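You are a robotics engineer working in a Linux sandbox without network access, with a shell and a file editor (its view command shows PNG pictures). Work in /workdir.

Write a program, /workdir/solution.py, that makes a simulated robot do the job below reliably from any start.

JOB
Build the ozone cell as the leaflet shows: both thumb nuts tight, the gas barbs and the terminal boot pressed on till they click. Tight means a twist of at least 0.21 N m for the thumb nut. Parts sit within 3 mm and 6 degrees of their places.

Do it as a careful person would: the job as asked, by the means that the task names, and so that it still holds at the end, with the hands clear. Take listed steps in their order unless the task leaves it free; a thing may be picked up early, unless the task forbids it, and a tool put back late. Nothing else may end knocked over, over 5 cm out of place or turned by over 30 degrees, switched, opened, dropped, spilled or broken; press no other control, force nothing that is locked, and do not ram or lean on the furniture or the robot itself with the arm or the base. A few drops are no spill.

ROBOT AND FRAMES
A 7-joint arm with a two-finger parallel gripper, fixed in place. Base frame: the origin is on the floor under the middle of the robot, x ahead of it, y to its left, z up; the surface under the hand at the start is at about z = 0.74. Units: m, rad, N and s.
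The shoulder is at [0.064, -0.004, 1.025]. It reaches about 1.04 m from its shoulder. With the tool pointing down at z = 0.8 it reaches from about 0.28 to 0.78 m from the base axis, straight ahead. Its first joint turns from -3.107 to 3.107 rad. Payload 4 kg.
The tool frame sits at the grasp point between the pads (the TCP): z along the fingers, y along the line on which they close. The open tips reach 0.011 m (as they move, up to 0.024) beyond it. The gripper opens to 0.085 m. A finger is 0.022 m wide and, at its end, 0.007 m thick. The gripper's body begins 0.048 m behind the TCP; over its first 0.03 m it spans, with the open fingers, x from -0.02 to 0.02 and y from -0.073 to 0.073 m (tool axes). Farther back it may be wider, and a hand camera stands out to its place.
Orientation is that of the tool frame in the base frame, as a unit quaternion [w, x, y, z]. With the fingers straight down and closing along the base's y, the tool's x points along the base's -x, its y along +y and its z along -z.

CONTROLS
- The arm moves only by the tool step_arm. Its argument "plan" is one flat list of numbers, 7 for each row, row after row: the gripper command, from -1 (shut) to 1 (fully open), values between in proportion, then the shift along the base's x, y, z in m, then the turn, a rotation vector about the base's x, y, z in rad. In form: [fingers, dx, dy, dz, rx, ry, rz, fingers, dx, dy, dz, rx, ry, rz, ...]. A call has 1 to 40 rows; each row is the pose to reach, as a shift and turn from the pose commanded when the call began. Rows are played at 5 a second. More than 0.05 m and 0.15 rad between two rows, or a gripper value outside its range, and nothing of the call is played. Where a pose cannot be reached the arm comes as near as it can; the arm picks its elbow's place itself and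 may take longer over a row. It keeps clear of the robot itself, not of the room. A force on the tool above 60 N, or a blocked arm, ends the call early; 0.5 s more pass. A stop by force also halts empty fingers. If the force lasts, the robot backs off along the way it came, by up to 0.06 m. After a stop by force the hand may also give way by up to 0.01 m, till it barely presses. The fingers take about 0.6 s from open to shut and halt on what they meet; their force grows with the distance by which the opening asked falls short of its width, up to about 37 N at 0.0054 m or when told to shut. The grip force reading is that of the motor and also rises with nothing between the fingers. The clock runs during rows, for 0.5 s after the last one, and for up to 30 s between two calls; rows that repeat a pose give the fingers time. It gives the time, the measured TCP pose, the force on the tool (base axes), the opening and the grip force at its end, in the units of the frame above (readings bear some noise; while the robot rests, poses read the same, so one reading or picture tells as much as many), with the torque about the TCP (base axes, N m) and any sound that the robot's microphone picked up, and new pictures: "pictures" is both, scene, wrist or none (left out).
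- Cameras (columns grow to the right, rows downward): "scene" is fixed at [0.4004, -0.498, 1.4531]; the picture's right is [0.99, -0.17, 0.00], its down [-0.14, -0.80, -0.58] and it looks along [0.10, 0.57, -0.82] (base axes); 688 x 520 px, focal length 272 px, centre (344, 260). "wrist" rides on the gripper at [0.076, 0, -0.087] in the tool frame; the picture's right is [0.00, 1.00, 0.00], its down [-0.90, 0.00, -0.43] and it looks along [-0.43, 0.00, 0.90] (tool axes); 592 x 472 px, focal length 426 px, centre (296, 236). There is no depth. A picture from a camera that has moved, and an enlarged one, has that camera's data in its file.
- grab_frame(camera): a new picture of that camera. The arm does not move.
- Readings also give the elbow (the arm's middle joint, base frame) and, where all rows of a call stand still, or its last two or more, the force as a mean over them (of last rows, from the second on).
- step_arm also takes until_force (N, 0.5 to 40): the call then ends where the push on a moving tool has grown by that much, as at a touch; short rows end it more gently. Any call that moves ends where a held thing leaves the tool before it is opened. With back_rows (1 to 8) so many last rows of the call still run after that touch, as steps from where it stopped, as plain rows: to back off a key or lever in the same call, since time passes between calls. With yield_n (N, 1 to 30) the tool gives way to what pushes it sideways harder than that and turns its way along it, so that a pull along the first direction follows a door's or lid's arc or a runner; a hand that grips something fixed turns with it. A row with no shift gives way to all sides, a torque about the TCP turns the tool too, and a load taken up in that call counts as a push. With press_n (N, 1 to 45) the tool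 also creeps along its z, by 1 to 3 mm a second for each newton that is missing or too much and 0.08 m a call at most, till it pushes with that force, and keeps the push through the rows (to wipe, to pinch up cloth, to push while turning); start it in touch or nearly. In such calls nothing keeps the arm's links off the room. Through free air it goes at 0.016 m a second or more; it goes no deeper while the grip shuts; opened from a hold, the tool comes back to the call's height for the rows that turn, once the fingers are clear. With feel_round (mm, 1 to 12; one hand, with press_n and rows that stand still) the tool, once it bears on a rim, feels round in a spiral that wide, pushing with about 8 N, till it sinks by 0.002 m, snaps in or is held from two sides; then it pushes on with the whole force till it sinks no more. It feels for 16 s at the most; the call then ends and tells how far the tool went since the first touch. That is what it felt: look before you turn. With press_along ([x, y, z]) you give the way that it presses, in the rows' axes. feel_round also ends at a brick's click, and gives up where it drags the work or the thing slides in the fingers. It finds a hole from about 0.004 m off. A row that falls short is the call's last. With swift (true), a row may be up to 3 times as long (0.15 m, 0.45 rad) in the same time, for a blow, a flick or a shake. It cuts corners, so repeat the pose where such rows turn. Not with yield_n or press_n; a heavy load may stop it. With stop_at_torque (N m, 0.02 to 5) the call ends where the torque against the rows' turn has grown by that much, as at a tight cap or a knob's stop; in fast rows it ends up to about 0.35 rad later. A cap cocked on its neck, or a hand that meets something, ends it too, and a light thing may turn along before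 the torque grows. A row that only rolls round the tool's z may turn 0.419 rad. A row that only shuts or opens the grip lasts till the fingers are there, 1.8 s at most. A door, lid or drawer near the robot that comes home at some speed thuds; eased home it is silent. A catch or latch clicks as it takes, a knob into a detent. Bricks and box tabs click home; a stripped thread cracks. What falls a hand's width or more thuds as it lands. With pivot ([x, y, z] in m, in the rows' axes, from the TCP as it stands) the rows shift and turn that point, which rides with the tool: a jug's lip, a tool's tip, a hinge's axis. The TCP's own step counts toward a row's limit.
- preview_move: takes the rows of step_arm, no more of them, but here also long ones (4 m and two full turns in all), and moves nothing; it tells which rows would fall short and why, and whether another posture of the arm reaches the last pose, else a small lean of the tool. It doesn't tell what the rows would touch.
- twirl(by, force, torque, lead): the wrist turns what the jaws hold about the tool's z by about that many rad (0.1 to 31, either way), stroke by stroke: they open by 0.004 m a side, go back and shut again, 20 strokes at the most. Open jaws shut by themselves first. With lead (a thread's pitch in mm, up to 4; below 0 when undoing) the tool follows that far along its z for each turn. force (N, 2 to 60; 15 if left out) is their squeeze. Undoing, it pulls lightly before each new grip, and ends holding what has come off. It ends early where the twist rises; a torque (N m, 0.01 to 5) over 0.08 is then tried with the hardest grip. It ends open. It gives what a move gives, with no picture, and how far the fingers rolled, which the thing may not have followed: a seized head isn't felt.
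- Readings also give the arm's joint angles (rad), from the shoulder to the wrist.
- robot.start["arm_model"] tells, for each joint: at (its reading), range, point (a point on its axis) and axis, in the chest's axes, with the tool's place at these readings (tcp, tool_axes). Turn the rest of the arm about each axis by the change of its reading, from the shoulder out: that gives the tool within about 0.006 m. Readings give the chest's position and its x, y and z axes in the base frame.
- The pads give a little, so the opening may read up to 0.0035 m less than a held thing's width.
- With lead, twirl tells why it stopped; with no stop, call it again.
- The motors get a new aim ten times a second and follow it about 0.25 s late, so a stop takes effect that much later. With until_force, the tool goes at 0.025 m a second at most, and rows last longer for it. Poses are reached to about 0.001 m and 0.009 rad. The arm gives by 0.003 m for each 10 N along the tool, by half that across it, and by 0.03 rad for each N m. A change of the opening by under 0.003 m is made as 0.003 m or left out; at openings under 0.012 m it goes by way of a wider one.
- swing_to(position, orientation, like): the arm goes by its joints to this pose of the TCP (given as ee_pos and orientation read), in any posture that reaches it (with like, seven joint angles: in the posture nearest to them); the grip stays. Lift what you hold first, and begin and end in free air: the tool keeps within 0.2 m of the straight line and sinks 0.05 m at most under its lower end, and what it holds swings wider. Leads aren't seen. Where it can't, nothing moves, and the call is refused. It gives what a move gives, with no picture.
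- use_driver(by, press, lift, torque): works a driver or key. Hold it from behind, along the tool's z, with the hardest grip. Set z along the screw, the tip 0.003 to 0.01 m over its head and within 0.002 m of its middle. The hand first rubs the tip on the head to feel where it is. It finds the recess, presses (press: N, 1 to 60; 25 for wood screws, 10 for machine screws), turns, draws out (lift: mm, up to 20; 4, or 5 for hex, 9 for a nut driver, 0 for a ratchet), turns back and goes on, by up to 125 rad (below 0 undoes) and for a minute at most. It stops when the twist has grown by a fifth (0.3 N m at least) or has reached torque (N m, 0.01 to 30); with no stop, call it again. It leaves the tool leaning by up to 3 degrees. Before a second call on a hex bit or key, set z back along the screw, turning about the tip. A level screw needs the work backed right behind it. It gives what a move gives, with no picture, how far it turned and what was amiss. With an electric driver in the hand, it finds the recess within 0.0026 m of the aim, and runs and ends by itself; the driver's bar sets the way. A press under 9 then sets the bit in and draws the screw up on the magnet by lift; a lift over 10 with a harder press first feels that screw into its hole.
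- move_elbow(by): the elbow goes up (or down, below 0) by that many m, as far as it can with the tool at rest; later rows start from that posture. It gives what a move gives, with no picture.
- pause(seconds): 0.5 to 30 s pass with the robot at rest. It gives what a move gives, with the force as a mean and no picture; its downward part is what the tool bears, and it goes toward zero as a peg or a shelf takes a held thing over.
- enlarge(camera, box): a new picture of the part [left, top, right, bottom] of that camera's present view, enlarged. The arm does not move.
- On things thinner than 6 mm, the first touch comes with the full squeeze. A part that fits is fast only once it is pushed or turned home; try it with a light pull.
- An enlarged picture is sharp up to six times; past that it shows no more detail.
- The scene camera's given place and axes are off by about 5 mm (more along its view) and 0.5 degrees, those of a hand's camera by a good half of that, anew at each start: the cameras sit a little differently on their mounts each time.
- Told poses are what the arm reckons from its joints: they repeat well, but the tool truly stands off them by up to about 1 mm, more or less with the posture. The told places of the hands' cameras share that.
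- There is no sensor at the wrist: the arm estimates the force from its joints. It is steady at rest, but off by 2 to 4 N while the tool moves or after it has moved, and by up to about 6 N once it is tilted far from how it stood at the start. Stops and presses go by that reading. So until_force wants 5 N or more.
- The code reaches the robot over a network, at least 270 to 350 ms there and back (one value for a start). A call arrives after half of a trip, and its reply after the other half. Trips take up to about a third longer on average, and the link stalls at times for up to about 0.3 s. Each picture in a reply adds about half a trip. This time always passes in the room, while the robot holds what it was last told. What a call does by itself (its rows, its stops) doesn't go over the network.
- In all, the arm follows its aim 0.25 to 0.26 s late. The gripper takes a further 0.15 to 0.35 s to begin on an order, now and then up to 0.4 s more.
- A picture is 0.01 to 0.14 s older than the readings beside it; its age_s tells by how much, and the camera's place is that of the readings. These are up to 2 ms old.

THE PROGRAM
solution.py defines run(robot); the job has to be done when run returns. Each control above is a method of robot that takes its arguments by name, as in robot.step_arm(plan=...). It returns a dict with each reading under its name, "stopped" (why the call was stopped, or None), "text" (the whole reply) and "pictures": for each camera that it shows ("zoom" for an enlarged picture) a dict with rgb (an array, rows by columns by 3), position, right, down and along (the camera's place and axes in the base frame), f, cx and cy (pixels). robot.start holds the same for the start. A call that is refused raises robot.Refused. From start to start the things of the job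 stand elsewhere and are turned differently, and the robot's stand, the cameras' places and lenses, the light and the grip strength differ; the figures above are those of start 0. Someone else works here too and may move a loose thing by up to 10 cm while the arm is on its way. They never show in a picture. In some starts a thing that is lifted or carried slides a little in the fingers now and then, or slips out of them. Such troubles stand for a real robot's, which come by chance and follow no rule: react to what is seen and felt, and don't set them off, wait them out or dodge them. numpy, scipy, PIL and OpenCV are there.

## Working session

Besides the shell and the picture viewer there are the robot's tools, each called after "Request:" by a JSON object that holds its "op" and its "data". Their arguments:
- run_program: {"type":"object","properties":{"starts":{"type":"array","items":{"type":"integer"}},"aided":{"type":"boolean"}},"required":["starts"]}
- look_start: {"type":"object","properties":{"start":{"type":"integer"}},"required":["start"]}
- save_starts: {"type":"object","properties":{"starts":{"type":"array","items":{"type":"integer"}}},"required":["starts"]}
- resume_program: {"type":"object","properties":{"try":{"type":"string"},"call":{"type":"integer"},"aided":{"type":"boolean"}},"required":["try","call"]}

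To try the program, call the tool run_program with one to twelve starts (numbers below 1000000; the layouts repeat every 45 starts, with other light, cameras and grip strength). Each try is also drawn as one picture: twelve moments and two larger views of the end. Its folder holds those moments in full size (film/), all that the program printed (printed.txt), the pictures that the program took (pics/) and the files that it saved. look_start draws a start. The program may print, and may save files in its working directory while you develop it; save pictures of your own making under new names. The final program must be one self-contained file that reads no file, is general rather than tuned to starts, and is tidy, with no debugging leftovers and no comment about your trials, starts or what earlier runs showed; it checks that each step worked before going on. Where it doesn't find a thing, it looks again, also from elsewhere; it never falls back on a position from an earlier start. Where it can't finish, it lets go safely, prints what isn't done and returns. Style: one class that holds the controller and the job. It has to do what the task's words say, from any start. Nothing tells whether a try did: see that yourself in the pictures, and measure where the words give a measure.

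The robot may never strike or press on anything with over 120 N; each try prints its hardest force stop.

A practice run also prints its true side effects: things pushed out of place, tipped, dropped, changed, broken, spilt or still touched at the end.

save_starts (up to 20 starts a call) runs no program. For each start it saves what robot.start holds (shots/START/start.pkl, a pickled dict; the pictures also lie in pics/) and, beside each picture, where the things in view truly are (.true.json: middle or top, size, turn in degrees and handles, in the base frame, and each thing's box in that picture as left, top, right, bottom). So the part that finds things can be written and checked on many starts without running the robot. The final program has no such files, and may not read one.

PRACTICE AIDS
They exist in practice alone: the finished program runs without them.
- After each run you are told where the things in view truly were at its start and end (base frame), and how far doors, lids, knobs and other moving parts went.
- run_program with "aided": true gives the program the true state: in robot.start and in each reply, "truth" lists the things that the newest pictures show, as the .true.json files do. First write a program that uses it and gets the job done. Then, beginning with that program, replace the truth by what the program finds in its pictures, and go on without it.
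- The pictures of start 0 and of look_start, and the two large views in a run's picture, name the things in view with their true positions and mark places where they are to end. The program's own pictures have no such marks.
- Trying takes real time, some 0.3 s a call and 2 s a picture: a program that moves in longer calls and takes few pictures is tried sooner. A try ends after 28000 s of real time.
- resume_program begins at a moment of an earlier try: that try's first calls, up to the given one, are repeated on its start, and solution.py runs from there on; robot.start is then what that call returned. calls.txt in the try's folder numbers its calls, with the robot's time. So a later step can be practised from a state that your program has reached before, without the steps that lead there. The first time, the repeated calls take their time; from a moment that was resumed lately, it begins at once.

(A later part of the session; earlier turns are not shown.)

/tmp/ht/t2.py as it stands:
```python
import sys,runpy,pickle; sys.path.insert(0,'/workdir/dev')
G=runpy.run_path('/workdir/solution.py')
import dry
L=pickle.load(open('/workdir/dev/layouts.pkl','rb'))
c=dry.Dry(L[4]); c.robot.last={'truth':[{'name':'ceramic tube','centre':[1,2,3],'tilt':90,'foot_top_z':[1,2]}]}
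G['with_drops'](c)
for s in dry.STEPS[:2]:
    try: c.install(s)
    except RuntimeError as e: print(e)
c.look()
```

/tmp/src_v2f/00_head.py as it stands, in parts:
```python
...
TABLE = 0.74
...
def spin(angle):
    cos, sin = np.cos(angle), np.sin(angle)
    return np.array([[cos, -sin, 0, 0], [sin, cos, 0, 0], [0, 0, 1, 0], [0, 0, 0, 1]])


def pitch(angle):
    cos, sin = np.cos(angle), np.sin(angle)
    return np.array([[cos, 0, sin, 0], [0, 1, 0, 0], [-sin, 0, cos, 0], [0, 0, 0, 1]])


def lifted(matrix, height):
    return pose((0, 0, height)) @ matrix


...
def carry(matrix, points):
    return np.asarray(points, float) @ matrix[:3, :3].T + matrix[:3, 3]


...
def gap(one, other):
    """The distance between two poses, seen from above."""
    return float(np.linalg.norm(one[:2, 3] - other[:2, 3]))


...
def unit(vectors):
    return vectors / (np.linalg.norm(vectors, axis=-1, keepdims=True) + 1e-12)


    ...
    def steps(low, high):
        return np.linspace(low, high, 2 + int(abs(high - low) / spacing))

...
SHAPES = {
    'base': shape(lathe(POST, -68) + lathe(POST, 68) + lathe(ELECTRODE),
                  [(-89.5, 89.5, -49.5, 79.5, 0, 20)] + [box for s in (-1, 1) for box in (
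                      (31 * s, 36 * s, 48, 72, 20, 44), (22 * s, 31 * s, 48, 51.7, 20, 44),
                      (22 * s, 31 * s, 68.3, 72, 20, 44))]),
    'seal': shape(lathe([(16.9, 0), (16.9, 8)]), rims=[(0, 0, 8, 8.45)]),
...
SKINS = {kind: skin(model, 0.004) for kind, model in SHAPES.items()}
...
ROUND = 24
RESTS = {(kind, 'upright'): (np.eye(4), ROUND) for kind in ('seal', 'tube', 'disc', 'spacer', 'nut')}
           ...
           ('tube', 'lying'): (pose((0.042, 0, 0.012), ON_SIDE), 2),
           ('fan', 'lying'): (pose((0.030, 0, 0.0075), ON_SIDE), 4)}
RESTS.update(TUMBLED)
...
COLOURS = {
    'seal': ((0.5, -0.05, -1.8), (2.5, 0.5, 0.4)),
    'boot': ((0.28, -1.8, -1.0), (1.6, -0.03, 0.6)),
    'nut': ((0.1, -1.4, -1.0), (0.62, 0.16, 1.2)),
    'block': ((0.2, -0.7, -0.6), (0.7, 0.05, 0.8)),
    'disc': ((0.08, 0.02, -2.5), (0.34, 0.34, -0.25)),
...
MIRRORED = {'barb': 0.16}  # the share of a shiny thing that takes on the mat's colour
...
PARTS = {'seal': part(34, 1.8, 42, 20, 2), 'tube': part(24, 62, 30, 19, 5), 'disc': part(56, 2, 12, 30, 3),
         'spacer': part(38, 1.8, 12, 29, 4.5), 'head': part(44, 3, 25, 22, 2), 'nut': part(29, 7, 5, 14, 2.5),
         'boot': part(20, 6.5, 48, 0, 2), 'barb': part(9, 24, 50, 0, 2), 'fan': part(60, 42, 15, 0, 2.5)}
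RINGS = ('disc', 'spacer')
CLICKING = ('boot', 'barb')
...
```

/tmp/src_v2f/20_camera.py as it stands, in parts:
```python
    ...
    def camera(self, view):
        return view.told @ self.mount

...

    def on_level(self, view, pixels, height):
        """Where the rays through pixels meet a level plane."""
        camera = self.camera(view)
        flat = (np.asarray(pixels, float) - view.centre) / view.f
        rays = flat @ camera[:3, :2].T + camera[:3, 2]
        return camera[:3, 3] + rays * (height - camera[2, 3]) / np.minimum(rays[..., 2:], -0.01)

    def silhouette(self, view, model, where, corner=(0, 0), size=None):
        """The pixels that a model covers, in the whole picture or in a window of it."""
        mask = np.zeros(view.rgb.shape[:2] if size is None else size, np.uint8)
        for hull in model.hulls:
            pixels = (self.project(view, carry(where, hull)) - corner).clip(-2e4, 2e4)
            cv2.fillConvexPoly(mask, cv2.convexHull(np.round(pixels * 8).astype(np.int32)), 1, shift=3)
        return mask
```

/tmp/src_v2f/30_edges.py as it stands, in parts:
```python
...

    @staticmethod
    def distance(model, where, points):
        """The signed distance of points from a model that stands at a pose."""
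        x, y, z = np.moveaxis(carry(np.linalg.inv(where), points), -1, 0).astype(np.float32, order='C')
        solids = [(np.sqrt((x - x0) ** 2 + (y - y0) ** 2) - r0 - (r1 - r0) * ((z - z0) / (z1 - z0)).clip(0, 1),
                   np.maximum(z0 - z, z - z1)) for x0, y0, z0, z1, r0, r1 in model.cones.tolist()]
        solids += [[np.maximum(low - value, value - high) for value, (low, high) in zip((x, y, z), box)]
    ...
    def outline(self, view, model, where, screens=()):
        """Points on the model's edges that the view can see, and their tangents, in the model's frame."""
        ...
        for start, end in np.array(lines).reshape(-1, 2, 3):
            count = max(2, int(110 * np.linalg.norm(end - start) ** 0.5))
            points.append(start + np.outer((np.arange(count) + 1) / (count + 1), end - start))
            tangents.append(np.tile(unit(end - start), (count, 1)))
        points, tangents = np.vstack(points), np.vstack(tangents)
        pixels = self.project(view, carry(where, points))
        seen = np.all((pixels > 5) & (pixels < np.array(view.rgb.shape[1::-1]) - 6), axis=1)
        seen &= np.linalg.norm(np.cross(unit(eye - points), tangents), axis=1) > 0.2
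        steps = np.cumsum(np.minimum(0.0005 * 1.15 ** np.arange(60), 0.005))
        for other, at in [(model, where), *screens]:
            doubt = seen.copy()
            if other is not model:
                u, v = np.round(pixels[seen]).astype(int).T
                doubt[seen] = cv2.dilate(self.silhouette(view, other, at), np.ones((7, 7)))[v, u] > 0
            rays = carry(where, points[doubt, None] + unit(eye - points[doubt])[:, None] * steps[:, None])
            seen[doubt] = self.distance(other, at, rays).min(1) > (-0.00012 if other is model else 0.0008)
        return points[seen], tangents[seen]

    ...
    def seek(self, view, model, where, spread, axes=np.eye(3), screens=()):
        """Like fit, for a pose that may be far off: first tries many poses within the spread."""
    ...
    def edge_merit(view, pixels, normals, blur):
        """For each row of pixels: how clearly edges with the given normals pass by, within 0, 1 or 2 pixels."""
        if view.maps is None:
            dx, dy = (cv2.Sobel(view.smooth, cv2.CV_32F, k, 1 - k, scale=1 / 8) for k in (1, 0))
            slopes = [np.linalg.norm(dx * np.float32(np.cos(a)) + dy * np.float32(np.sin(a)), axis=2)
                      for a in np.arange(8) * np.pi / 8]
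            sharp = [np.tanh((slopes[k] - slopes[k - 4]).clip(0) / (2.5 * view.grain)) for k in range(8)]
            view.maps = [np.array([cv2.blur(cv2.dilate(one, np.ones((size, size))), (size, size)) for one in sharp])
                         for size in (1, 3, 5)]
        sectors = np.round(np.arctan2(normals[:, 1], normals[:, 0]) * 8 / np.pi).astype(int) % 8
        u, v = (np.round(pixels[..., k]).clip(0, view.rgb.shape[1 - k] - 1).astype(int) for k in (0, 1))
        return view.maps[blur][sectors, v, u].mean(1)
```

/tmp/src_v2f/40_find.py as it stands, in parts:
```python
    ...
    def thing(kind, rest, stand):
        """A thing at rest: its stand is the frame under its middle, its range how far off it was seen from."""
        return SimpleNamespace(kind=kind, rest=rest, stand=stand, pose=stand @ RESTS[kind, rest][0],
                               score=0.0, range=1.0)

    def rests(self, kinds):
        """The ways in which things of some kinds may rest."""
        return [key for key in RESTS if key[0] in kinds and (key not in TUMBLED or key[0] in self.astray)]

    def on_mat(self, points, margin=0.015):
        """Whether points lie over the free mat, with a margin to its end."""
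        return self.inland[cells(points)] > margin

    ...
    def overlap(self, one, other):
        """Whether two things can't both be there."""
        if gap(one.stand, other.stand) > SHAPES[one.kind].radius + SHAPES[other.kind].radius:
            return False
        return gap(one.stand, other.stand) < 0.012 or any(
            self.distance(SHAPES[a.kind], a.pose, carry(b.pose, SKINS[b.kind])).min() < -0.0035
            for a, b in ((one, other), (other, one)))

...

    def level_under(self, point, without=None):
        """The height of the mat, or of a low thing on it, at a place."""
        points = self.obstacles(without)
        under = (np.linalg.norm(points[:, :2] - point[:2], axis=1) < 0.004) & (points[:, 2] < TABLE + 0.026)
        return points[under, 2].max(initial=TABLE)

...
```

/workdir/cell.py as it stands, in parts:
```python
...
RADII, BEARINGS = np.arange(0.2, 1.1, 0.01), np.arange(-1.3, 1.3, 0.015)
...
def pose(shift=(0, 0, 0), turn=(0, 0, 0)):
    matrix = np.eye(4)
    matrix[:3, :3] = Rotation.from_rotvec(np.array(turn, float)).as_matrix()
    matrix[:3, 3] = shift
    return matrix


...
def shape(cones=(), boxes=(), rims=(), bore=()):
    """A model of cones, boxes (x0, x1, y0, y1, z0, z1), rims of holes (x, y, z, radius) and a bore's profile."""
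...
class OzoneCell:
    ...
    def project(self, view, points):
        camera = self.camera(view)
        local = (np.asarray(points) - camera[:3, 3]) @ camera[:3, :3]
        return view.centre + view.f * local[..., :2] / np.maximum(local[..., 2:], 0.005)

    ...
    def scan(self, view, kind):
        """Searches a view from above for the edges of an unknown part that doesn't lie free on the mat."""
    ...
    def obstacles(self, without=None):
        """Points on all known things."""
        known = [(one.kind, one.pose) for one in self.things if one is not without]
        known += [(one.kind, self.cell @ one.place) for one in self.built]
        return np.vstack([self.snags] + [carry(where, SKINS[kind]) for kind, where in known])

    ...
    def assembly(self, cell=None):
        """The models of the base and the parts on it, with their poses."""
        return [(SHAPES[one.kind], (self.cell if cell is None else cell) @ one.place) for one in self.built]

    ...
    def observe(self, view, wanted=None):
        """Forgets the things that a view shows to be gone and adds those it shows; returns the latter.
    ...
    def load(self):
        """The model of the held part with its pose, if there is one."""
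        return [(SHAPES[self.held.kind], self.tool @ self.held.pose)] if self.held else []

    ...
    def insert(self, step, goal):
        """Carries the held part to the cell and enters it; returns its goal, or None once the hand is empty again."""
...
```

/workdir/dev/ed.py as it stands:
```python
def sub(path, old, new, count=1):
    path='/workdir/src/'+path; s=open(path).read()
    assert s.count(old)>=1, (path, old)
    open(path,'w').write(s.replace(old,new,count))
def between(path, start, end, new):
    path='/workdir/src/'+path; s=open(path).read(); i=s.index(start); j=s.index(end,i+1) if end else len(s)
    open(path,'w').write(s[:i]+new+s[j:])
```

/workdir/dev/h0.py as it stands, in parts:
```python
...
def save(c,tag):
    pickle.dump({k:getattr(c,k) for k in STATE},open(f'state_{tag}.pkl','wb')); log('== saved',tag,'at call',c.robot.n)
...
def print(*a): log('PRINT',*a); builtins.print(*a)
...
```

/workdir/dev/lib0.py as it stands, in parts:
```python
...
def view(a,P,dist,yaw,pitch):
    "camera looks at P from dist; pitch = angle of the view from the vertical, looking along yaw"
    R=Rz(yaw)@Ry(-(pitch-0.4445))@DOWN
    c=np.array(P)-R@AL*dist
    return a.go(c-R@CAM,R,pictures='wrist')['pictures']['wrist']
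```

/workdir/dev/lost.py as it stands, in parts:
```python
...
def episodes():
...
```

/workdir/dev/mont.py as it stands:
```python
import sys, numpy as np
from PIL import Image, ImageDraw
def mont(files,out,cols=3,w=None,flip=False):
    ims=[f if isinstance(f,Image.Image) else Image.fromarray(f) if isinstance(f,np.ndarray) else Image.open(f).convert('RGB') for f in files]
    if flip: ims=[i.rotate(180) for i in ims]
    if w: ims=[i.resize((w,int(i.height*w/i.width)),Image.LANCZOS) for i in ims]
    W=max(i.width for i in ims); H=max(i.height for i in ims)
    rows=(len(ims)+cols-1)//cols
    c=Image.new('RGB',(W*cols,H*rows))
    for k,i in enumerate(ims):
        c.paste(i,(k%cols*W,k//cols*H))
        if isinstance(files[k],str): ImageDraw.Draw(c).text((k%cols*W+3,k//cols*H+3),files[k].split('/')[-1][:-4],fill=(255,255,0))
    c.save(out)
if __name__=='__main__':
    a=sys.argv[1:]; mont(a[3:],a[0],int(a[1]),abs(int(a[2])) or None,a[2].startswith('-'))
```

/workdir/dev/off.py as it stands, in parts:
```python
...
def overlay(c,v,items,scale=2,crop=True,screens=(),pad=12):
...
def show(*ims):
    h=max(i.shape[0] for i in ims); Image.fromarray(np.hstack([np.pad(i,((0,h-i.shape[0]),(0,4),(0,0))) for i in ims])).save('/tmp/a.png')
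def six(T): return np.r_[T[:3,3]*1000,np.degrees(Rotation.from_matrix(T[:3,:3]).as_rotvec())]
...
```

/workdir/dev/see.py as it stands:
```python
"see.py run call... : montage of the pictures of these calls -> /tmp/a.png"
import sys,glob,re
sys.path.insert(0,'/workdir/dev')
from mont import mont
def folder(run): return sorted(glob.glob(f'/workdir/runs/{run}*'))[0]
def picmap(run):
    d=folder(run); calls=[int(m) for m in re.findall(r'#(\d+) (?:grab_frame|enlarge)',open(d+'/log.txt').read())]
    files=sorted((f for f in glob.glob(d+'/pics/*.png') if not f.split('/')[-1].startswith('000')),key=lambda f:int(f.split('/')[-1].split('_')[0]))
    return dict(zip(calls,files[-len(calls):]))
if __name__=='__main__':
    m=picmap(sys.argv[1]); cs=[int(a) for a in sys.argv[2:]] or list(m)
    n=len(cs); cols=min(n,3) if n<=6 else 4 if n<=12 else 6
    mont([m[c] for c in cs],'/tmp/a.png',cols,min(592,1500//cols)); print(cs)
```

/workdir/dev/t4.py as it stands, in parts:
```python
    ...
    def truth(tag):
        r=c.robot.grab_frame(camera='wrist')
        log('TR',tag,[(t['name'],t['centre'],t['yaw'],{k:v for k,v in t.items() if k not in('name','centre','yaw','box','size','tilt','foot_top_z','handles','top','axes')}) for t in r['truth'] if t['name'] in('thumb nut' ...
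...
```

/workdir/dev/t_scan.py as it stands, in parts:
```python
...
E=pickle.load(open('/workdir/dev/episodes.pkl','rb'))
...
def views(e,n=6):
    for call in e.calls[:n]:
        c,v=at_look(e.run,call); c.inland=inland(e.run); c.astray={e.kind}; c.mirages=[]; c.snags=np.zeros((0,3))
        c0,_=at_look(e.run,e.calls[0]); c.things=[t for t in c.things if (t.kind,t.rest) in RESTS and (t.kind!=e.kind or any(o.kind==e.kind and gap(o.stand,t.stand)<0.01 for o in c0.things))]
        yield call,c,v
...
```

```bash
cd /workdir && cp -r src /tmp/src_v2g; cat dev/lost.py dev/t_scan.py; cat dev/t2.py; python3 -c "
from cell import *; print(len(RADII),len(BEARINGS))"
```

```text
"episodes of searching for a dropped part in aided runs: (run, kind, true centre, tilt, calls of looks)"
import sys; sys.path.insert(0,'/workdir/dev')
from off import *
import os
def episodes():
  out=[]
  for d in sorted(glob.glob('/workdir/runs/02[78]_*')+glob.glob('/workdir/runs/03[2-9]_*')):
    run=os.path.basename(d); cur=None
    if not os.path.exists(d+'/looks.pkl'): continue
    for l in open(d+'/log.txt'):
        if m:=re.match(r'DROP (\w+) f (\S+) at T\[(.*?)\]',l):
            cur=SimpleNamespace(run=run,kind=m[1],at=np.array(m[3].split(),float),truths=[],calls=[],closed=False,scans=0); out.append(cur)
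        elif cur is None or cur.closed: continue
        elif m:=re.search(r'#(\d+) grab_frame',l): cur.calls.append(int(m[1]))
        elif m:=re.match(r'TRUTH .*? \[(.*?)\] tilt (\d+)',l): cur.truths.append((np.array(m[1].split(','),float),int(m[2])))
        elif l.startswith('scan'): cur.scans+=1
        elif l.startswith('take') and 'True' in l or l.startswith('===='): cur.closed=True
  for e in out:
    if not e.calls: e.truth=None; continue
    c,_=at_look(e.run,e.calls[0]); K=[carry(t.pose,SHAPES[t.kind].middle) for t in c.things if t.kind==e.kind]+[carry(c.cell@b.place,SHAPES[b.kind].middle) for b in c.built if b.kind==e.kind]
    T=[t for t in e.truths if all(np.linalg.norm(t[0]-k)>0.008 for k in K)]
    e.truth=min(T,key=lambda t:np.linalg.norm(t[0][:2]*1000-e.at[:2])) if T else None
  return out
if __name__=='__main__':
    E=episodes(); pickle.dump(E,open('/workdir/dev/episodes.pkl','wb'))
    for k,e in enumerate(E):
        if e.scans: print(k,e.run,e.kind,e.truth,len(e.calls),e.scans)
    print(len(E))
"t_scan.py PART/N [episodes]: what observe+scan find in the stored searches"
import sys,time; sys.path.insert(0,'/workdir/dev')
from off import *
from functools import lru_cache
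E=pickle.load(open('/workdir/dev/episodes.pkl','rb'))
E[96].truth=(np.array([0.659,0.155,0.884]),0)
@lru_cache(None)
def inland(run):
    s=pickle.load(open(see.folder(run)+'/state_step0.pkl','rb')); m=s.get('inland')
    if m is None: m=np.float32(s['bare'])*0.05 if 'bare' in s else np.ones((90,174))
    return np.pad(m,((90-len(m),0),(0,0)))
def views(e,n=6):
    for call in e.calls[:n]:
        c,v=at_look(e.run,call); c.inland=inland(e.run); c.astray={e.kind}; c.mirages=[]; c.snags=np.zeros((0,3))
        c0,_=at_look(e.run,e.calls[0]); c.things=[t for t in c.things if (t.kind,t.rest) in RESTS and (t.kind!=e.kind or any(o.kind==e.kind and gap(o.stand,t.stand)<0.01 for o in c0.things))]
        yield call,c,v
if __name__=='__main__':
  part,n=map(int,sys.argv[1].split('/')); only=list(map(int,sys.argv[2:]))
  for k,e in list(enumerate(E)):
    if not e.scans or (only and k not in only) or k%n!=part: continue
    out=[]; t=time.time(); m=0
    for call,c,v in views(e):
        k0=len(c.known(e.kind)); c.observe(v,e.kind); m+=1
        def tag(f):
            mid=carry(f.pose,SHAPES[f.kind].middle); d=(mid-e.truth[0])*1000 if e.truth else np.full(3,999.)
            return f"{f.rest[0]}{f.score:.2f}"+(f"+({np.hypot(*d[:2]):.0f},{d[2]:.0f},t{np.degrees(np.arccos(f.pose[2,2].clip(-1,1))):.0f})" if np.hypot(*d[:2])<25 else 'X')
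        if len(c.known(e.kind))>k0: out.append('obs:'+tag(c.things[-1] if c.things[-1].kind==e.kind else c.known(e.kind)[0])); continue
        F=sorted(c.scan(v,e.kind),key=lambda f:-f.score); out.append(tag(F[0]) if F else '-')
    print(k,e.kind,e.truth and (round(e.truth[0][2]*1000-740),e.truth[1]),' '.join(out),f'{(time.time()-t)/m:.1f}s',flush=True)
# ---- dev: lets parts fall on the way, to practise the recovery
DROP={'tube':1.0,'fan':1.0,'nut':0.7,'head':0.6,'boot':0.6,'barb':0.6,'seal':0.4,'disc':0.3,'spacer':0.3}
NAMES={'tube':'ceramic tube','fan':'cell fan','nut':'thumb nut','head':'cell head','boot':'terminal boot','barb':'gas barb','seal':'tube seal','disc':'cooling disc','spacer':'cell spacer'}
def with_drops(c,chance=DROP):
    rng=np.random.default_rng(int(abs(c.tool[0,3])*1e6)); done=set(); ins=c.insert
    def insert(step,goal):
        if id(step) not in done and rng.random()<chance[step.kind]:
            hover=c.hover_over(goal@np.linalg.inv(c.held.pose),step); pts=c.obstacles(); f=rng.uniform(0.25,1.0); a=c.aim
            d=(hover[:3,3]-a[:3,3])*f
            if step.kind in CLICKING: d[2]=0.078*f
            for up in np.arange(0,0.2,0.02):
                s=lifted(a,up); e=pose(d)@s; tilt=pose(turn=(0,rng.uniform(-.2,.2),0))
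                rows=c.rows(s,e,0.04); rows[-1]=rows[-1]@tilt@pose(turn=-0.4*turn_between(np.eye(4),tilt))
                if min(c.passage(r,pts)[:2].min() for r in rows)>0.012: break
            if up: c.move(s)
            rows+=[rows[-1]]; plan=[]; g=2*c.grip/OPEN-1; wide=2*(c.held.width+0.008)/OPEN-1
            for k,r in enumerate(rows): plan+=[wide if k>=len(rows)-4 else g,*(r[:3,3]-c.aim[:3,3]),*turn_between(c.aim,r)]
            c.note(c.robot.step_arm(plan=[float(x) for x in plan])); c.aim=c.tool
            c.move(c.aim,c.aim)
            log('DROP',step.kind,'f',round(f,2),'at',brief(c.tool@c.held.pose),'cell',brief(c.cell)); done.add(id(step)); c.watch=step.kind
            c.recover(); return None
        done.add(id(step))
        return ins(step,goal)
    c.insert=insert; lk=c.look; c.watch=None; seen=set()
    def look():
        v=lk()
        for t in c.robot.last.get('truth',[]) if c.watch else ():
            key=(t['name'],*np.round(t['centre'],2),t['tilt']//10)
            if t['name']==NAMES[c.watch] and key not in seen: seen.add(key); log('TRUTH',t['name'],t['centre'],'tilt',t['tilt'],t['foot_top_z'])
        return v
    c.look=look

def run(robot):
    c=OzoneCell(Spy(robot)); with_drops(c); guarded(c,c.work)
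91 174
```

```bash
cd /workdir && sed -i 's/np.ones((90,174))/np.ones((91,174))/; s/np.pad(m,((90-len(m),0),(0,0)))/np.pad(m,((91-len(m),0),(0,0)))/' dev/t_scan.py && export OMP_NUM_THREADS=1 && (python3 dev/t_scan.py 0/2 > /tmp/s0.txt 2>&1 & python3 dev/t_scan.py 1/2 > /tmp/s1.txt 2>&1; wait; sort -n /tmp/s0.txt /tmp/s1.txt | cut -c1-170 | tee /tmp/scan_old.txt)
```

```text
1 tube (42, 0) - u1.53+(4,-0,t0) obs:u1.87+(3,-0,t0) 2.3s
6 spacer (25, 0) u1.35+(3,-2,t0) l1.40X 2.2s
17 disc (16, 155) - - - - u1.45+(1,-3,t25) l1.34X 2.1s
18 seal (17, 90) - - - - - - 0.4s
19 seal (120, 31) - - - - - - 1.9s
24 tube (27, 113) l1.45+(3,-3,t67) l1.42+(2,-3,t68) 3.1s
27 disc (15, 23) u1.23+(3,-10,t0) obs:u1.90X obs:u1.88X obs:u1.91X 1.1s
30 head (16, 16) obs:u1.57+(4,-6,t0) - obs:u1.43+(2,-6,t0) - obs:u1.58+(4,-6,t0) - 2.5s
31 nut (7, 0) u1.42+(1,0,t0) u1.38+(3,6,t0) u1.37+(6,6,t0) 2.7s
34 tube (42, 0) - obs:u1.70+(1,-0,t0) u1.53+(1,1,t0) 2.0s
35 disc (17, 26) l1.39X l1.33X obs:u1.81X 2.5s
36 disc (5, 0) - obs:u1.63+(1,-0,t0) obs:u1.68+(1,-0,t0) obs:u1.67+(1,-0,t0) obs:u1.49+(0,-0,t0) obs:u1.56+(0,-0,t0) 1.0s
37 nut None - obs:u1.59X obs:u1.49X obs:u1.46X obs:u1.46X obs:u1.50X 0.9s
43 barb None obs:i1.87X i1.36X obs:i1.26X - obs:i2.02X obs:i1.35X 0.9s
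47 seal (25, 180) u1.56+(2,-1,t0) u1.48+(2,-1,t0) 1.6s
50 fan (7, 0) - - - - obs:l1.62+(1,0,t90) obs:l1.79+(1,-0,t90) 1.6s
51 seal (25, 0) u1.55+(1,-1,t0) obs:u1.85X 1.7s
57 disc (26, 0) u1.36+(1,-1,t0) obs:u1.91X 1.4s
72 fan (19, 25) u1.49X - - l1.53+(0,-2,t90) l1.49+(1,-1,t115) 3.4s
74 tube (36, 84) l1.49+(1,-4,t90) - 2.8s
75 disc (18, 29) l1.41X obs:u1.79X 1.8s
79 barb None - - - - - - 1.6s
83 disc (28, 90) l1.34+(2,-0,t90) obs:u1.92X 1.5s
90 seal (25, 0) u1.50+(1,-1,t0) u1.50+(1,-1,t0) 2.7s
96 nut (144, 0) - l1.27X - - - l1.27X 2.3s
97 tube (33, 90) l1.41+(1,-1,t90) l1.45+(2,-1,t90) l1.39+(1,-1,t90) l1.50+(2,-1,t90) l1.44+(2,-1,t90) l1.37+(1,-1,t90) 2.6s
100 spacer (25, 0) u1.29+(2,-1,t0) u1.28+(2,-1,t0) u1.27+(3,-1,t0) u1.31+(2,-1,t0) u1.24+(2,-1,t0) - 2.4s
102 spacer (25, 0) u1.33+(2,-1,t0) u1.32+(2,-1,t0) u1.29+(2,-1,t0) u1.28+(2,-1,t0) - - 1.9s
106 spacer (38, 48) - - - - - - 2.5s
108 disc (17, 26) l1.34X u1.48+(1,-4,t25) obs:u1.90X 2.4s
115 spacer (16, 45) - - - - - - 1.3s
118 spacer (25, 0) u1.34+(1,-1,t0) u1.33+(1,-1,t0) - - u1.27+(2,-1,t0) u1.26+(2,-1,t0) 1.5s
120 head (22, 90) - - - - - - 4.3s
122 tube (66, 0) u1.55+(2,0,t0) u1.55+(1,0,t0) 2.8s
123 nut None l1.57X l1.22X - l1.41X - - 2.4s
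```

```bash
cd /workdir && cat > /tmp/v.py <<'E'
import sys; sys.argv=sys.argv[:1]; sys.path.insert(0,'/workdir/dev')
from t_scan import *
ims=[]
def crop(c,v,p,items):
    im=overlay(c,v,items,scale=2,crop=False); u=(c.project(v,p)*2).astype(int); im=np.pad(im,((120,120),(120,120),(0,0)))
    u=u.clip(0,np.array(im.shape[1::-1])-240); return im[u[1]:u[1]+240,u[0]:u[0]+240].copy()
for k,j in ((6,1),(17,5),(35,0),(35,1),(72,0),(75,0),(96,1),(108,0),(123,0),(123,3),(106,0),(106,1),(115,0),(115,1),(120,0),(96,0),(97,0),(79,0)):
    e=E[k]; call,c,v=list(views(e))[j]; c.observe(v,e.kind)
    F=sorted(c.scan(v,e.kind),key=lambda f:-f.score) if len(ims)<10 else []
    im=crop(c,v,F[0].pose[:3,3] if F else e.truth[0] if e.truth else c.cell[:3,3],[(e.kind,f.pose) for f in F[:1]])
    cv2.putText(im,f'{k}.{j} {e.kind}',(3,14),0,0.5,(255,255,0),1); ims.append(im)
Image.fromarray(np.vstack([np.hstack(ims[i:i+6]) for i in (0,6,12)])).save('/tmp/a.png')
E
python3 /tmp/v.py
```

```text
(no output)
```

View /tmp/a.png

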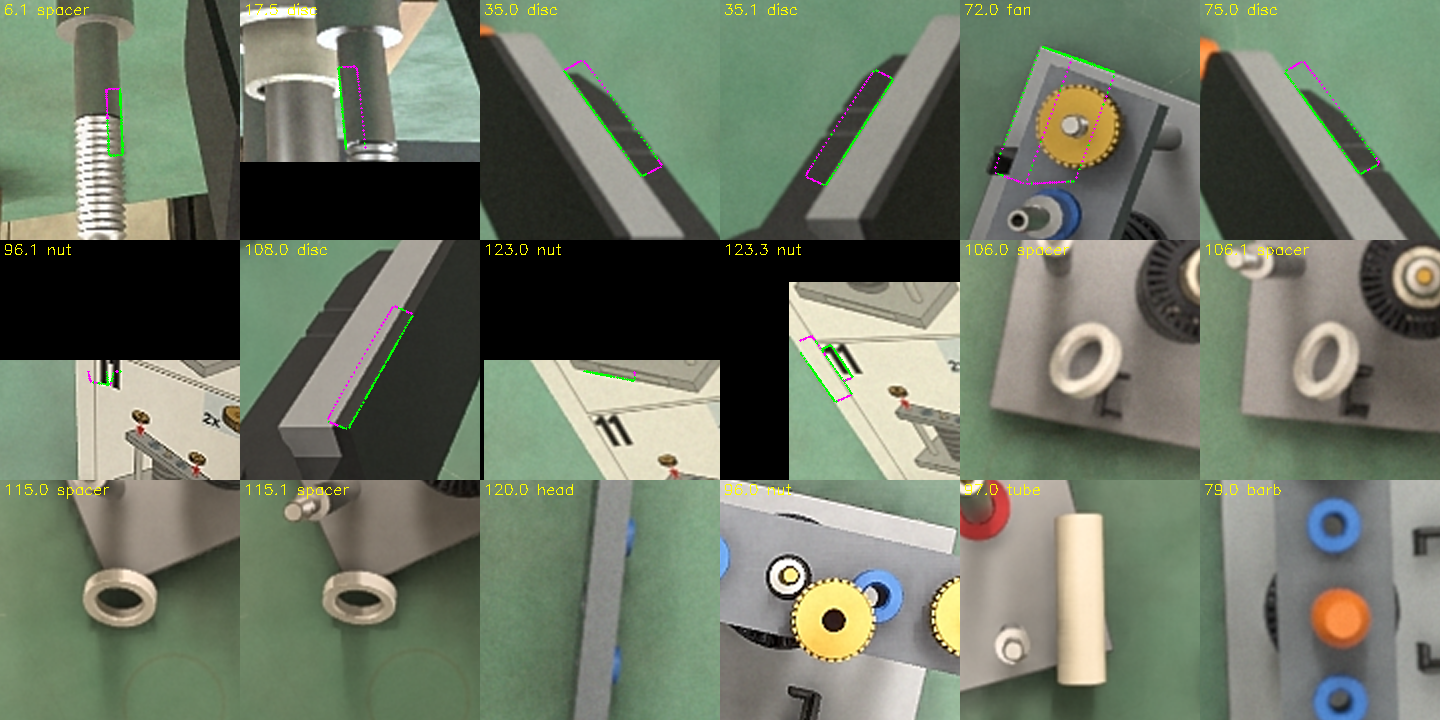

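```bash
cd /workdir && python3 - <<'E'
import sys; sys.path.insert(0,'/workdir/dev')
from off import *
E=pickle.load(open('/workdir/dev/episodes.pkl','rb'))
import collections
d=collections.defaultdict(list)
for k,e in enumerate(E): d[e.kind].append(f"{round(e.truth[0][2]*1000-740)}/{e.truth[1]}" if e.truth else f'?{k}')
for k,v in d.items(): print(k,' '.join(sorted(v)))
for k in (18,19,79,37,43,123): e=E[k]; print(k,e.run,e.kind,e.at,e.truth,e.truths[:3])
E
for s in 50 53 60 61 48; do f=runs/032_start$s/log.txt; n=$(grep -n DROP $f | tail -1 | cut -d: -f1); echo $s $(head -$n $f | grep "== saved" | tail -1) $(head -$n $f | grep "#" | tail -1 | cut -c1-30) $(sed -n ${n}p $f); done; cat dev/dry.py | head -60
```

```text
seal 11/26 12/151 120/31 17/90 25/0 25/0 25/180 4/0 4/0 4/0 4/0 4/180 4/180 4/180 4/180 4/180 4/180 4/180
tube 12/90 12/90 12/90 12/90 12/90 12/90 12/90 12/90 12/90 12/90 12/90 12/90 27/113 33/90 36/84 42/0 42/0 42/0 42/0 42/0 42/0 42/0 42/0 66/0
spacer 104/0 16/45 25/0 25/0 25/0 25/0 38/48 4/0 4/0 4/0 4/0 4/0 4/0 4/0 4/0 4/180 4/180 4/180 4/180 4/180 4/180
disc 106/0 125/0 15/23 16/155 17/26 17/26 18/29 26/0 28/90 28/90 5/0 5/0 5/0 5/0 5/0 5/0 5/0 5/0 5/0 5/0 5/0 5/179 5/180 5/180 5/180
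head 10/0 10/0 10/0 10/0 16/16 22/90
boot ?130 ?69 ?78 ?8
barb 8/90 ?131 ?43 ?48 ?49 ?61 ?70 ?71 ?79 ?9
fan 19/25 30/90 7/0 7/0 7/0 7/0 7/180 8/180
nut 107/0 144/0 7/0 7/0 7/0 7/0 7/180 7/180 7/180 9/175 ?109 ?123 ?128 ?37 ?42 ?68 ?77
18 027_start14 seal [502.4  63.8 936. ] (array([0.5 , 0.01, 0.76]), 90) [(array([0.5 , 0.01, 0.76]), 90), (array([0.53, 0.11, 0.77]), 0)]
19 027_start16 seal [572.6  91.4 956.3] (array([0.6 , 0.02, 0.86]), 31) [(array([0.73, 0.1 , 0.74]), 0), (array([0.6 , 0.02, 0.86]), 31)]
79 028_start46 barb [516.  -55.5 936.9] None []
37 027_start46 nut [ 384.2 -149.8  886.7] None [(array([ 0.6 , -0.1 ,  0.88]), 0)]
43 028_start13 barb [ 463.9 -201.9  866.5] None []
123 032_start63 nut [622.9 -71.7 945. ] None [(array([ 0.68, -0.15,  0.88]), 0)]
50 == saved step1 at call 63 #72 step_arm 2r t 156.3 [5 DROP tube f 0.91 at T[571.7 39.1 910.7] cell T[622.5 57.3 740.1]
53 == saved step9 at call 401 #479 step_arm 2r t 972.6 [ DROP spacer f 0.31 at T[592.9 -7.6 898.8] cell T[615.3 -56.9 740. ]
60 == saved step9 at call 276 #288 step_arm 2r t 561.5 [ DROP spacer f 0.77 at T[608.6 -41.8 920. ] cell T[657.4 -69.3 739.7]
61 == saved step12 at call 382 #393 step_arm 2r t 780.4 [ DROP head f 0.46 at T[558.3 -45.5 876.5] cell T[598.9 91.7 740. ]
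48 == saved step14 at call 429 #438 step_arm 2r t 1007.2 DROP nut f 0.87 at T[640.8 198.5 928.4] cell T[660.8 176.5 740. ]
"dry.py seeds... : kinematic dry run. seed<100: stored layout; else a re-scattered one"
import sys,time,copy; sys.path.insert(0,'/workdir/dev')
from off import *
class Refused(Exception): pass
class Fake:
    Refused=Refused
    def __init__(s): s.q=np.array([0.8,0.28,0,1.45,0,1.4,2.27]); s.T=OzoneCell.tool_at(s.q); s.notes=[]; s.n=0
    def reply(s,**k): return dict(orientation=np.roll(Rotation.from_matrix(s.T[:3,:3]).as_quat(),1),ee_pos=s.T[:3,3].copy(),gripper_width=s.c.held.width if s.c.held else s.c.grip or s.c.want,grip_force=9,ft_force=[0,0,99],**{'joint angles':s.q.copy()},**{'stopped':None,**k})
    def check(s,T,what):
        c=s.c
        if not c.travelling: return
        p=c.passage(T,s.pts)
        if min(p[:2])<0.004 or p[2]<-0.002: s.notes.append(f'{what}{np.round(p*1000)}')
    def step_arm(s,plan,**k):
        T0=s.T; s.pts=s.c.obstacles(); s.n+=1
        for r in np.reshape(plan,(-1,7)):
            s.T=pose(T0[:3,3]+r[1:4],r[4:])@pose(-T0[:3,3])@T0; q=s.c.joints_for(s.T,s.q)
            if np.abs(OzoneCell.tool_at(q)-s.T).max()>0.002 or np.any(np.abs(q)>JOINT_LIMITS+.03) or np.abs(q-s.q).max()>1.2: s.notes.append(f'row{np.round(s.q,1)}->{np.round(q,1)}')
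            s.q=q; s.check(s.T,'move')
        return s.reply()
    def swing_to(s,position,orientation,like):
        s.pts=s.c.obstacles(); s.n+=1
        for q in np.linspace(s.q,like,30): s.check(OzoneCell.tool_at(q),'swing')
        s.q=np.array(like); s.T=pose(position,Rotation.from_quat(np.roll(orientation,-1)).as_rotvec()); return s.reply()
    def twirl(s,**k): return s.reply(stopped='torque')
class Dry(OzoneCell):
    def __init__(c,L):
        c.__dict__.update(copy.deepcopy(L)); c.robot=Fake(); c.robot.c=c; c.drift=c.mount=np.eye(4); c.held=None; c.grip=OPEN; c.clicks=0; c.want=0; c.travelling=False
        c.note(c.robot.reply()); c.aim=c.tool; c.log=[]
    def look(c): return SimpleNamespace(screens=[])
    def confirm(c,t): return t
    def see_held(c,v): return True
    def see_base(c,v,s): return True
    def see_guide(c,v,s): pass
    def observe(c,v,w=None): return []
    def search(c,kind,near=None): raise RuntimeError('cannot get '+kind+str([t.stand[:2,3] for t in c.known(kind)]))
    def rise(c,step,goal,tool):
        c.fit=lambda views,model,where,*a,**k: (where,1-where[2,3]/10); OzoneCell.rise(c,step,goal,tool); c.first=getattr(c,"first",0)+1
        return step.bite-0.02-step.height if step.kind=="seal" and c.first%2 else 0
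    def secure(c,*a): c.first=0; return OzoneCell.secure(c,*a)
    def tamp(c,step,tool,rise,short,force): c.log.append(f"T{np.degrees(np.arccos(-tool[2,2].clip(-1,1))):.0f}"+(f"+{short*1000:.0f}" if short else "")); OzoneCell.tamp(c,step,tool,rise,short,force); return None if short else 0
    def holds(c): return True
    def travel(c,*a,**k):
        c.travelling=True; OzoneCell.travel(c,*a,**k); c.travelling=False
    def plan(c,thing,step,may_shift=True):
        r=OzoneCell.plan(c,thing,step,may_shift)
        if may_shift: c.last=r
        return r
    def take(c,thing,tool,width):
        plan=c.last; c.want=width; c.log.append(f"{plan.rest[0].upper() if plan.rest else ''}{np.degrees(np.arccos(-plan.tool[2,2].clip(-1,1))):.0f}"+(f'e{plan.effort:.0f}' if plan.effort>8 else '')); return OzoneCell.take(c,thing,tool,width)
def scatter(L,seed):
    rng=np.random.default_rng(seed); c=Dry(L[list(L)[seed%len(L)]]); old=[t for t in c.things if t.score>1.2]; c.things=[]
    c.cell=pose(c.cell[:3,3])@spin(rng.uniform(0,7))
    for t in sorted(old,key=lambda t:-SHAPES[t.kind].radius):
        rest='lying' if seed>=1000 and t.kind in('tube','fan') else 'upright' if seed>=1000 and t.kind=='boot' else t.rest
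        if seed>=2000 and t.kind=='nut': rest='inverted' if rng.random()<0.7 else 'lying'
        if seed>=2000 and t.kind in ('seal','disc','spacer') and rng.random()<0.3: rest='lying'
        for _ in range(2000):
            p=t.stand[:3,3]+np.r_[rng.normal(size=2)*0.09,0]; n=c.thing(t.kind,rest,pose(p,(0,0,rng.uniform(0,7)))); P=carry(n.pose,SHAPES[t.kind].corners)
            if 0.3<polar(p)[0]<0.86 and p[0]>0.3 and c.clutter[cells(np.vstack([P,P+(.03,0,0)]))].max()==0 and c.distance(SHAPES[t.kind],n.pose,c.obstacles()).min()>(0.008 if t.kind=='barb' else 0.012): break
```

```bash
cd /workdir && grep -n "level_under" src/*.py && cat > /tmp/e.py <<'E'
import sys; sys.path.insert(0,'/workdir/dev')
from ed import *
sub('30_edges.py','''1.15 ** np.arange(60), 0.005))''','''1.15 ** np.arange(160), 0.005))''')
sub('30_edges.py','''                u, v = np.round(pixels[seen]).astype(int).T
                doubt[seen] = cv2.dilate(self.silhouette(view, other, at), np.ones((7, 7)))[v, u] > 0
            rays = carry(where, points[doubt, None] + unit(eye - points[doubt])[:, None] * steps[:, None])
            seen[doubt] = self.distance(other, at, rays).min(1) > (-0.00012 if other is model else 0.0008)
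''','''                shadow = cv2.dilate(self.silhouette(view, other, at), np.ones((7, 7)))
                doubt[seen] = shadow[self.indices(view, pixels[seen])] > 0
            apart = np.linalg.norm(carry(at, other.middle) - carry(where, model.middle))
            near = steps[np.abs(steps - apart) < other.radius + model.radius, None]
            rays = carry(where, points[doubt, None] + unit(eye - points[doubt])[:, None] * near)
            seen[doubt] = self.distance(other, at, rays).min(1, initial=1) > (-0.00012 if other is model else 0.0008)
''')
sub('30_edges.py','''    @staticmethod
    def edge_merit(view, pixels, normals, blur):''','''    def edge_merit(self, view, pixels, normals, blur):''')
sub('30_edges.py','''        u, v = (np.round(pixels[..., k]).clip(0, view.rgb.shape[1 - k] - 1).astype(int) for k in (0, 1))
        return view.maps[blur][sectors, v, u].mean(1)
''','''        return view.maps[blur][(sectors, *self.indices(view, pixels))].mean(1)
''')
sub('20_camera.py','''    def on_level(self''','''    @staticmethod
    def indices(view, pixels):
        """The rows and columns of the picture that are nearest to some pixels."""
        return tuple(np.round(pixels[..., k]).clip(0, view.rgb.shape[1 - k] - 1).astype(int) for k in (1, 0))

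    def on_level(self''')
between('40_find.py','    def level_under(',None,'''    def level_under(self, thing):
        """The height of the mat, or of what else there is to lie on, at about a thing's place and height."""
        points, foot = self.obstacles(thing), thing.stand[:3, 3]
        under = np.linalg.norm(points[:, :2] - foot[:2], axis=1) < 0.004
        return points[under & (points[:, 2] < max(TABLE + 0.026, foot[2] + 0.008)), 2].max(initial=TABLE)

    def likeness(self, view, kind, pixels):
        """For each row of pixels: the shares that have the colour of a kind of thing, and that are plainly mat."""
        masks = cv2.inRange(view.tint, *COLOURS[kind]), cv2.erode(np.uint8(view.mat), np.ones((5, 5)))
        return tuple(np.mean(mask[self.indices(view, pixels)] > 0, axis=-1) for mask in masks)

    def make_out(self, view, thing):
        """A thing that may lie on or lean against others, as its edges and colour show it near a guess; else None."""
        model, (resting, fold) = SHAPES[thing.kind], RESTS[thing.kind, thing.rest]
        screens, yaw = self.assembly() + self.load(), 0 if fold == ROUND else 0.12
        level = pose((*thing.stand[:2, 3], self.level_under(thing)), (0, 0, np.arctan2(*thing.stand[1::-1, 0])))
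        flat = self.seek(view, model, level @ resting, (0.003, 0.003, 0.0003, 0, 0, yaw), screens=screens)
        leaning = self.seek(view, model, thing.pose, (0.003, 0.003, 0.005, 0.2, 0.2, yaw), screens=screens)
        where, support = leaning if leaning[1] > flat[1] + 0.12 else flat
        shown, whole = (len(self.outline(view, model, where, some)[0]) for some in (screens + view.screens, ()))
        points = carry(where, np.vstack([SKINS[thing.kind], model.middle]))
        coloured, bare = self.likeness(view, thing.kind, self.project(view, points))
        sunk = min(points[:, 2].min() - TABLE, *(self.distance(*one, points).min() for one in self.assembly()))
        if support < (0.62 if coloured > 0.3 else 0.8) or shown < 0.55 * whole or sunk < -0.004:
            return None
        found = self.thing(thing.kind, thing.rest, where @ np.linalg.inv(resting))
        found.score = support + 0.6 - 2 * max(0.0, bare - 2 * MIRRORED.get(thing.kind, 0))
        found.range = np.linalg.norm(self.camera(view)[:3, 3] - where[:3, 3])
        return found

    def attitudes(self, kind):
        """The rests and stands that a stray part may have: on or aslant the base, or on the head."""
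        for _, rest in self.rests([kind]):
            resting, fold = RESTS[kind, rest]
            stands = [spin(yaw) for yaw in np.arange(0, 2 * np.pi / fold, 0.27)]
            if rest == 'upright' and kind in (*RINGS, 'seal'):
                stands += [spin(yaw) @ pitch(0.7) for yaw in np.arange(0, 2 * np.pi, 0.52)]
            for stand, level in product(stands, (0.01, 0.137) if kind in ('nut', *CLICKING) else (0.01,)):
                yield rest, lifted(stand, TABLE + level - carry(stand @ resting, SHAPES[kind].corners)[:, 2].min())

    def scan(self, view, kind):
        """Searches a view from above for the edges of an unknown part that doesn't lie free on the mat."""
        coloured = cv2.blur(cv2.inRange(view.tint, *COLOURS[kind]), (25, 25)) > 25
        pixels = np.argwhere(coloured[30:-30:3, 30:-30:3])[:, ::-1] * 3 + 30
        ground = self.on_level(view, pixels, TABLE + 0.02)
        unknown = self.on_mat(ground) & (self.silhouette(view, *view.screens[0])[self.indices(view, pixels)] == 0)
        for old in self.things:
            if old.kind in PARTS:
                unknown &= np.linalg.norm(ground[:, :2] - old.stand[:2, 3], axis=1) > SHAPES[old.kind].radius
        pixels, peaks, model = pixels[unknown], [], SHAPES[kind]
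        for rest, stand in self.attitudes(kind) if len(pixels) else ():
            middle = carry(stand @ RESTS[kind, rest][0], model.middle)
            where = pose(self.on_level(view, view.centre, middle[2]) - middle) @ stand @ RESTS[kind, rest][0]
            edges, normals = self.normals(view, where, *self.outline(view, model, where))
            faces = self.project(view, carry(where, SKINS[kind][::1 + len(SKINS[kind]) // 40]))
            few, shifts = slice(None, None, 1 + len(edges) // 70), pixels[:, None] - view.centre
            coloured, bare = self.likeness(view, kind, shifts + faces)
            merit = self.edge_merit(view, shifts + edges[few], normals[few], 2) + 0.2 * coloured - bare
            for _ in range(6):
                best = pixels[merit.argmax()]
                shift = pose(self.on_level(view, best, middle[2]) - middle)
                peaks.append((merit.max(), self.thing(kind, rest, shift @ stand)))
                merit[np.abs(pixels - best).max(1) < 12] = -1
        guesses = []
        for _, guess in sorted(peaks, key=first, reverse=True):
            if len(guesses) < 10 and sum(gap(guess.stand, one.stand) < 0.012 for one in guesses) < 3:
                guesses.append(guess)
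        found = [one for one in (self.make_out(view, guess) for guess in guesses)
                 if one and self.on_mat(one.stand[:3, 3]) and not any(self.overlap(one, old) for old in self.things)]
        for one in found:
            one.score -= 0.1 * sum(gap(one.stand, mirage) < 0.02 for mirage in self.mirages)
        return found
''')
sub('00_head.py','''           ('fan', 'lying')''','''           ('head', 'lying'): (pose((0, 0.008, 0.022), (np.pi / 2, 0, 0)), 1),
           ('fan', 'lying')''')
E
python3 /tmp/e.py && ./build.sh && export OMP_NUM_THREADS=1 && (python3 dev/t_scan.py 0/2 > /tmp/s0.txt 2>&1 & python3 dev/t_scan.py 1/2 > /tmp/s1.txt 2>&1; wait; sort -n /tmp/s0.txt /tmp/s1.txt | cut -c1-170 | tee /tmp/scan_new.txt)
```

```text
src/40_find.py:118:    def level_under(self, point, without=None):
src/40_find.py:128:        level = pose((*thing.stand[:2, 3], self.level_under(thing.stand[:3, 3], thing)),
1 tube (42, 0) l1.46X u1.53+(4,0,t0) obs:u1.87+(3,-0,t0) 1.7s
6 spacer (25, 0) u1.35+(3,-2,t0) - 2.1s
17 disc (16, 155) u1.36+(1,1,t25) u1.16+(2,6,t26) - - u1.15+(2,4,t27) - 1.6s
18 seal (17, 90) - - - - - - 0.3s
19 seal (120, 31) - - - - - - 1.8s
24 tube (27, 113) l1.45+(2,0,t66) l1.43+(1,-0,t66) 2.0s
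27 disc (15, 23) u1.07+(3,-10,t0) obs:u1.90X obs:u1.88X obs:u1.91X 0.9s
30 head (16, 16) obs:u1.57+(4,-6,t0) - obs:u1.43+(2,-6,t0) - obs:u1.58+(4,-6,t0) - 2.1s
31 nut (7, 0) u1.44X u1.38+(2,5,t2) u1.37+(6,6,t0) 3.0s
34 tube (42, 0) - obs:u1.70+(1,-0,t0) u1.53+(1,-0,t0) 1.7s
35 disc (17, 26) - - obs:u1.81X 1.6s
36 disc (5, 0) - obs:u1.63+(1,-0,t0) obs:u1.68+(1,-0,t0) obs:u1.67+(1,-0,t0) obs:u1.50+(0,-0,t0) obs:u1.56+(0,-0,t0) 0.8s
37 nut None l1.38X obs:u1.59X obs:u1.49X obs:u1.46X obs:u1.46X obs:u1.50X 0.7s
43 barb None obs:i1.87X - obs:i1.26X - obs:i2.02X obs:i1.35X 0.9s
47 seal (25, 180) u1.56+(1,-1,t0) u1.49+(2,-1,t0) 1.8s
50 fan (7, 0) - - - - obs:l1.62+(1,0,t90) obs:l1.79+(1,-0,t90) 1.3s
51 seal (25, 0) u1.55+(1,-1,t0) obs:u1.85X 1.5s
57 disc (26, 0) u1.40+(1,-1,t0) obs:u1.91X 1.6s
72 fan (19, 25) l1.48+(0,-4,t91) - l1.30X l1.41+(1,-4,t90) l1.48+(1,-0,t90) 2.6s
74 tube (36, 84) l1.49+(1,-4,t90) l1.23X 2.7s
75 disc (18, 29) - obs:u1.79X 1.5s
79 barb None - - - - - - 2.6s
83 disc (28, 90) - obs:u1.92X 1.2s
90 seal (25, 0) u1.51+(1,-1,t0) u1.50+(1,-1,t0) 2.4s
96 nut (144, 0) u1.48X u1.45+(8,-0,t0) u1.31+(8,-0,t0) u1.30+(8,-0,t0) u1.39+(8,0,t0) u1.36X 2.2s
97 tube (33, 90) l1.41+(1,-1,t90) l1.45+(2,-1,t90) - l1.50+(2,-1,t90) l1.45+(2,-1,t90) l1.37+(1,-1,t90) 2.3s
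100 spacer (25, 0) u1.29+(2,-1,t0) u1.27+(2,-1,t0) u1.27+(3,-1,t0) u1.31+(2,-1,t0) u1.24+(2,-1,t0) - 1.8s
102 spacer (25, 0) u1.33+(2,-1,t0) u1.32+(2,-1,t0) u1.29+(2,-1,t0) u1.28+(2,-1,t0) - - 1.9s
106 spacer (38, 48) - - - - - - 1.9s
108 disc (17, 26) l1.23+(19,19,t95) l1.20X obs:u1.90X 2.1s
115 spacer (16, 45) u1.50+(2,6,t47) l1.50X - - - - 1.8s
118 spacer (25, 0) u1.34+(1,-1,t0) u1.33+(1,-1,t0) - - l1.39X l1.30X 2.0s
120 head (22, 90) obs:l1.76+(1,0,t90) - obs:l1.66+(1,-0,t90) obs:l1.46+(16,-0,t90) obs:l1.53+(1,0,t90) obs:l1.59+(2,-0,t90) 1.0s
122 tube (66, 0) u1.55+(2,0,t0) u1.55+(1,0,t0) 2.0s
123 nut None u1.37X - l1.38X l1.33X l1.25X - 2.0s
```

```bash
cd /workdir && cat > dev/v_scan.py <<'E'
"v_scan.py k.j[t] ... : crops of the best scan hit (t: of the true place)"
import sys; A=sys.argv[1:]; sys.argv=sys.argv[:1]; sys.path.insert(0,'/workdir/dev')
from t_scan import *
ims=[]
def crop(c,v,p,items):
    im=overlay(c,v,items,scale=2,crop=False); u=(c.project(v,p)*2).astype(int); im=np.pad(im,((120,120),(120,120),(0,0)))
    u=u.clip(0,np.array(im.shape[1::-1])-240); return im[u[1]:u[1]+240,u[0]:u[0]+240].copy()
for a in A:
    k,j=map(int,a.rstrip('t').split('.')); e=E[k]; call,c,v=list(views(e))[j]; c.observe(v,e.kind)
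    F=sorted(c.scan(v,e.kind),key=lambda f:-f.score) if a[-1]!='t' else []
    im=crop(c,v,F[0].pose[:3,3] if F else e.truth[0] if e.truth else c.cell[:3,3],[(e.kind,f.pose) for f in F[:1]])
    cv2.putText(im,f'{a} {e.kind} '+(f'{F[0].rest[0]} z{(F[0].stand[2,3]-TABLE)*1000:.0f} {F[0].score:.2f}' if F else ''),(3,14),0,0.5,(255,255,0),1); ims.append(im)
ims+=[0*ims[0]]*(-len(ims)%6)
Image.fromarray(np.vstack([np.hstack(ims[i:i+6]) for i in range(0,len(ims),6)])).save('/tmp/a.png')
E
python3 dev/v_scan.py 1.0 31.0 37.0 72.2 74.1 96.0 96.1 96.5 108.1 115.1 118.4 123.0 123.2 83.0t 35.0t 35.1t 75.0t 97.2t
```

```text
(no output)
```

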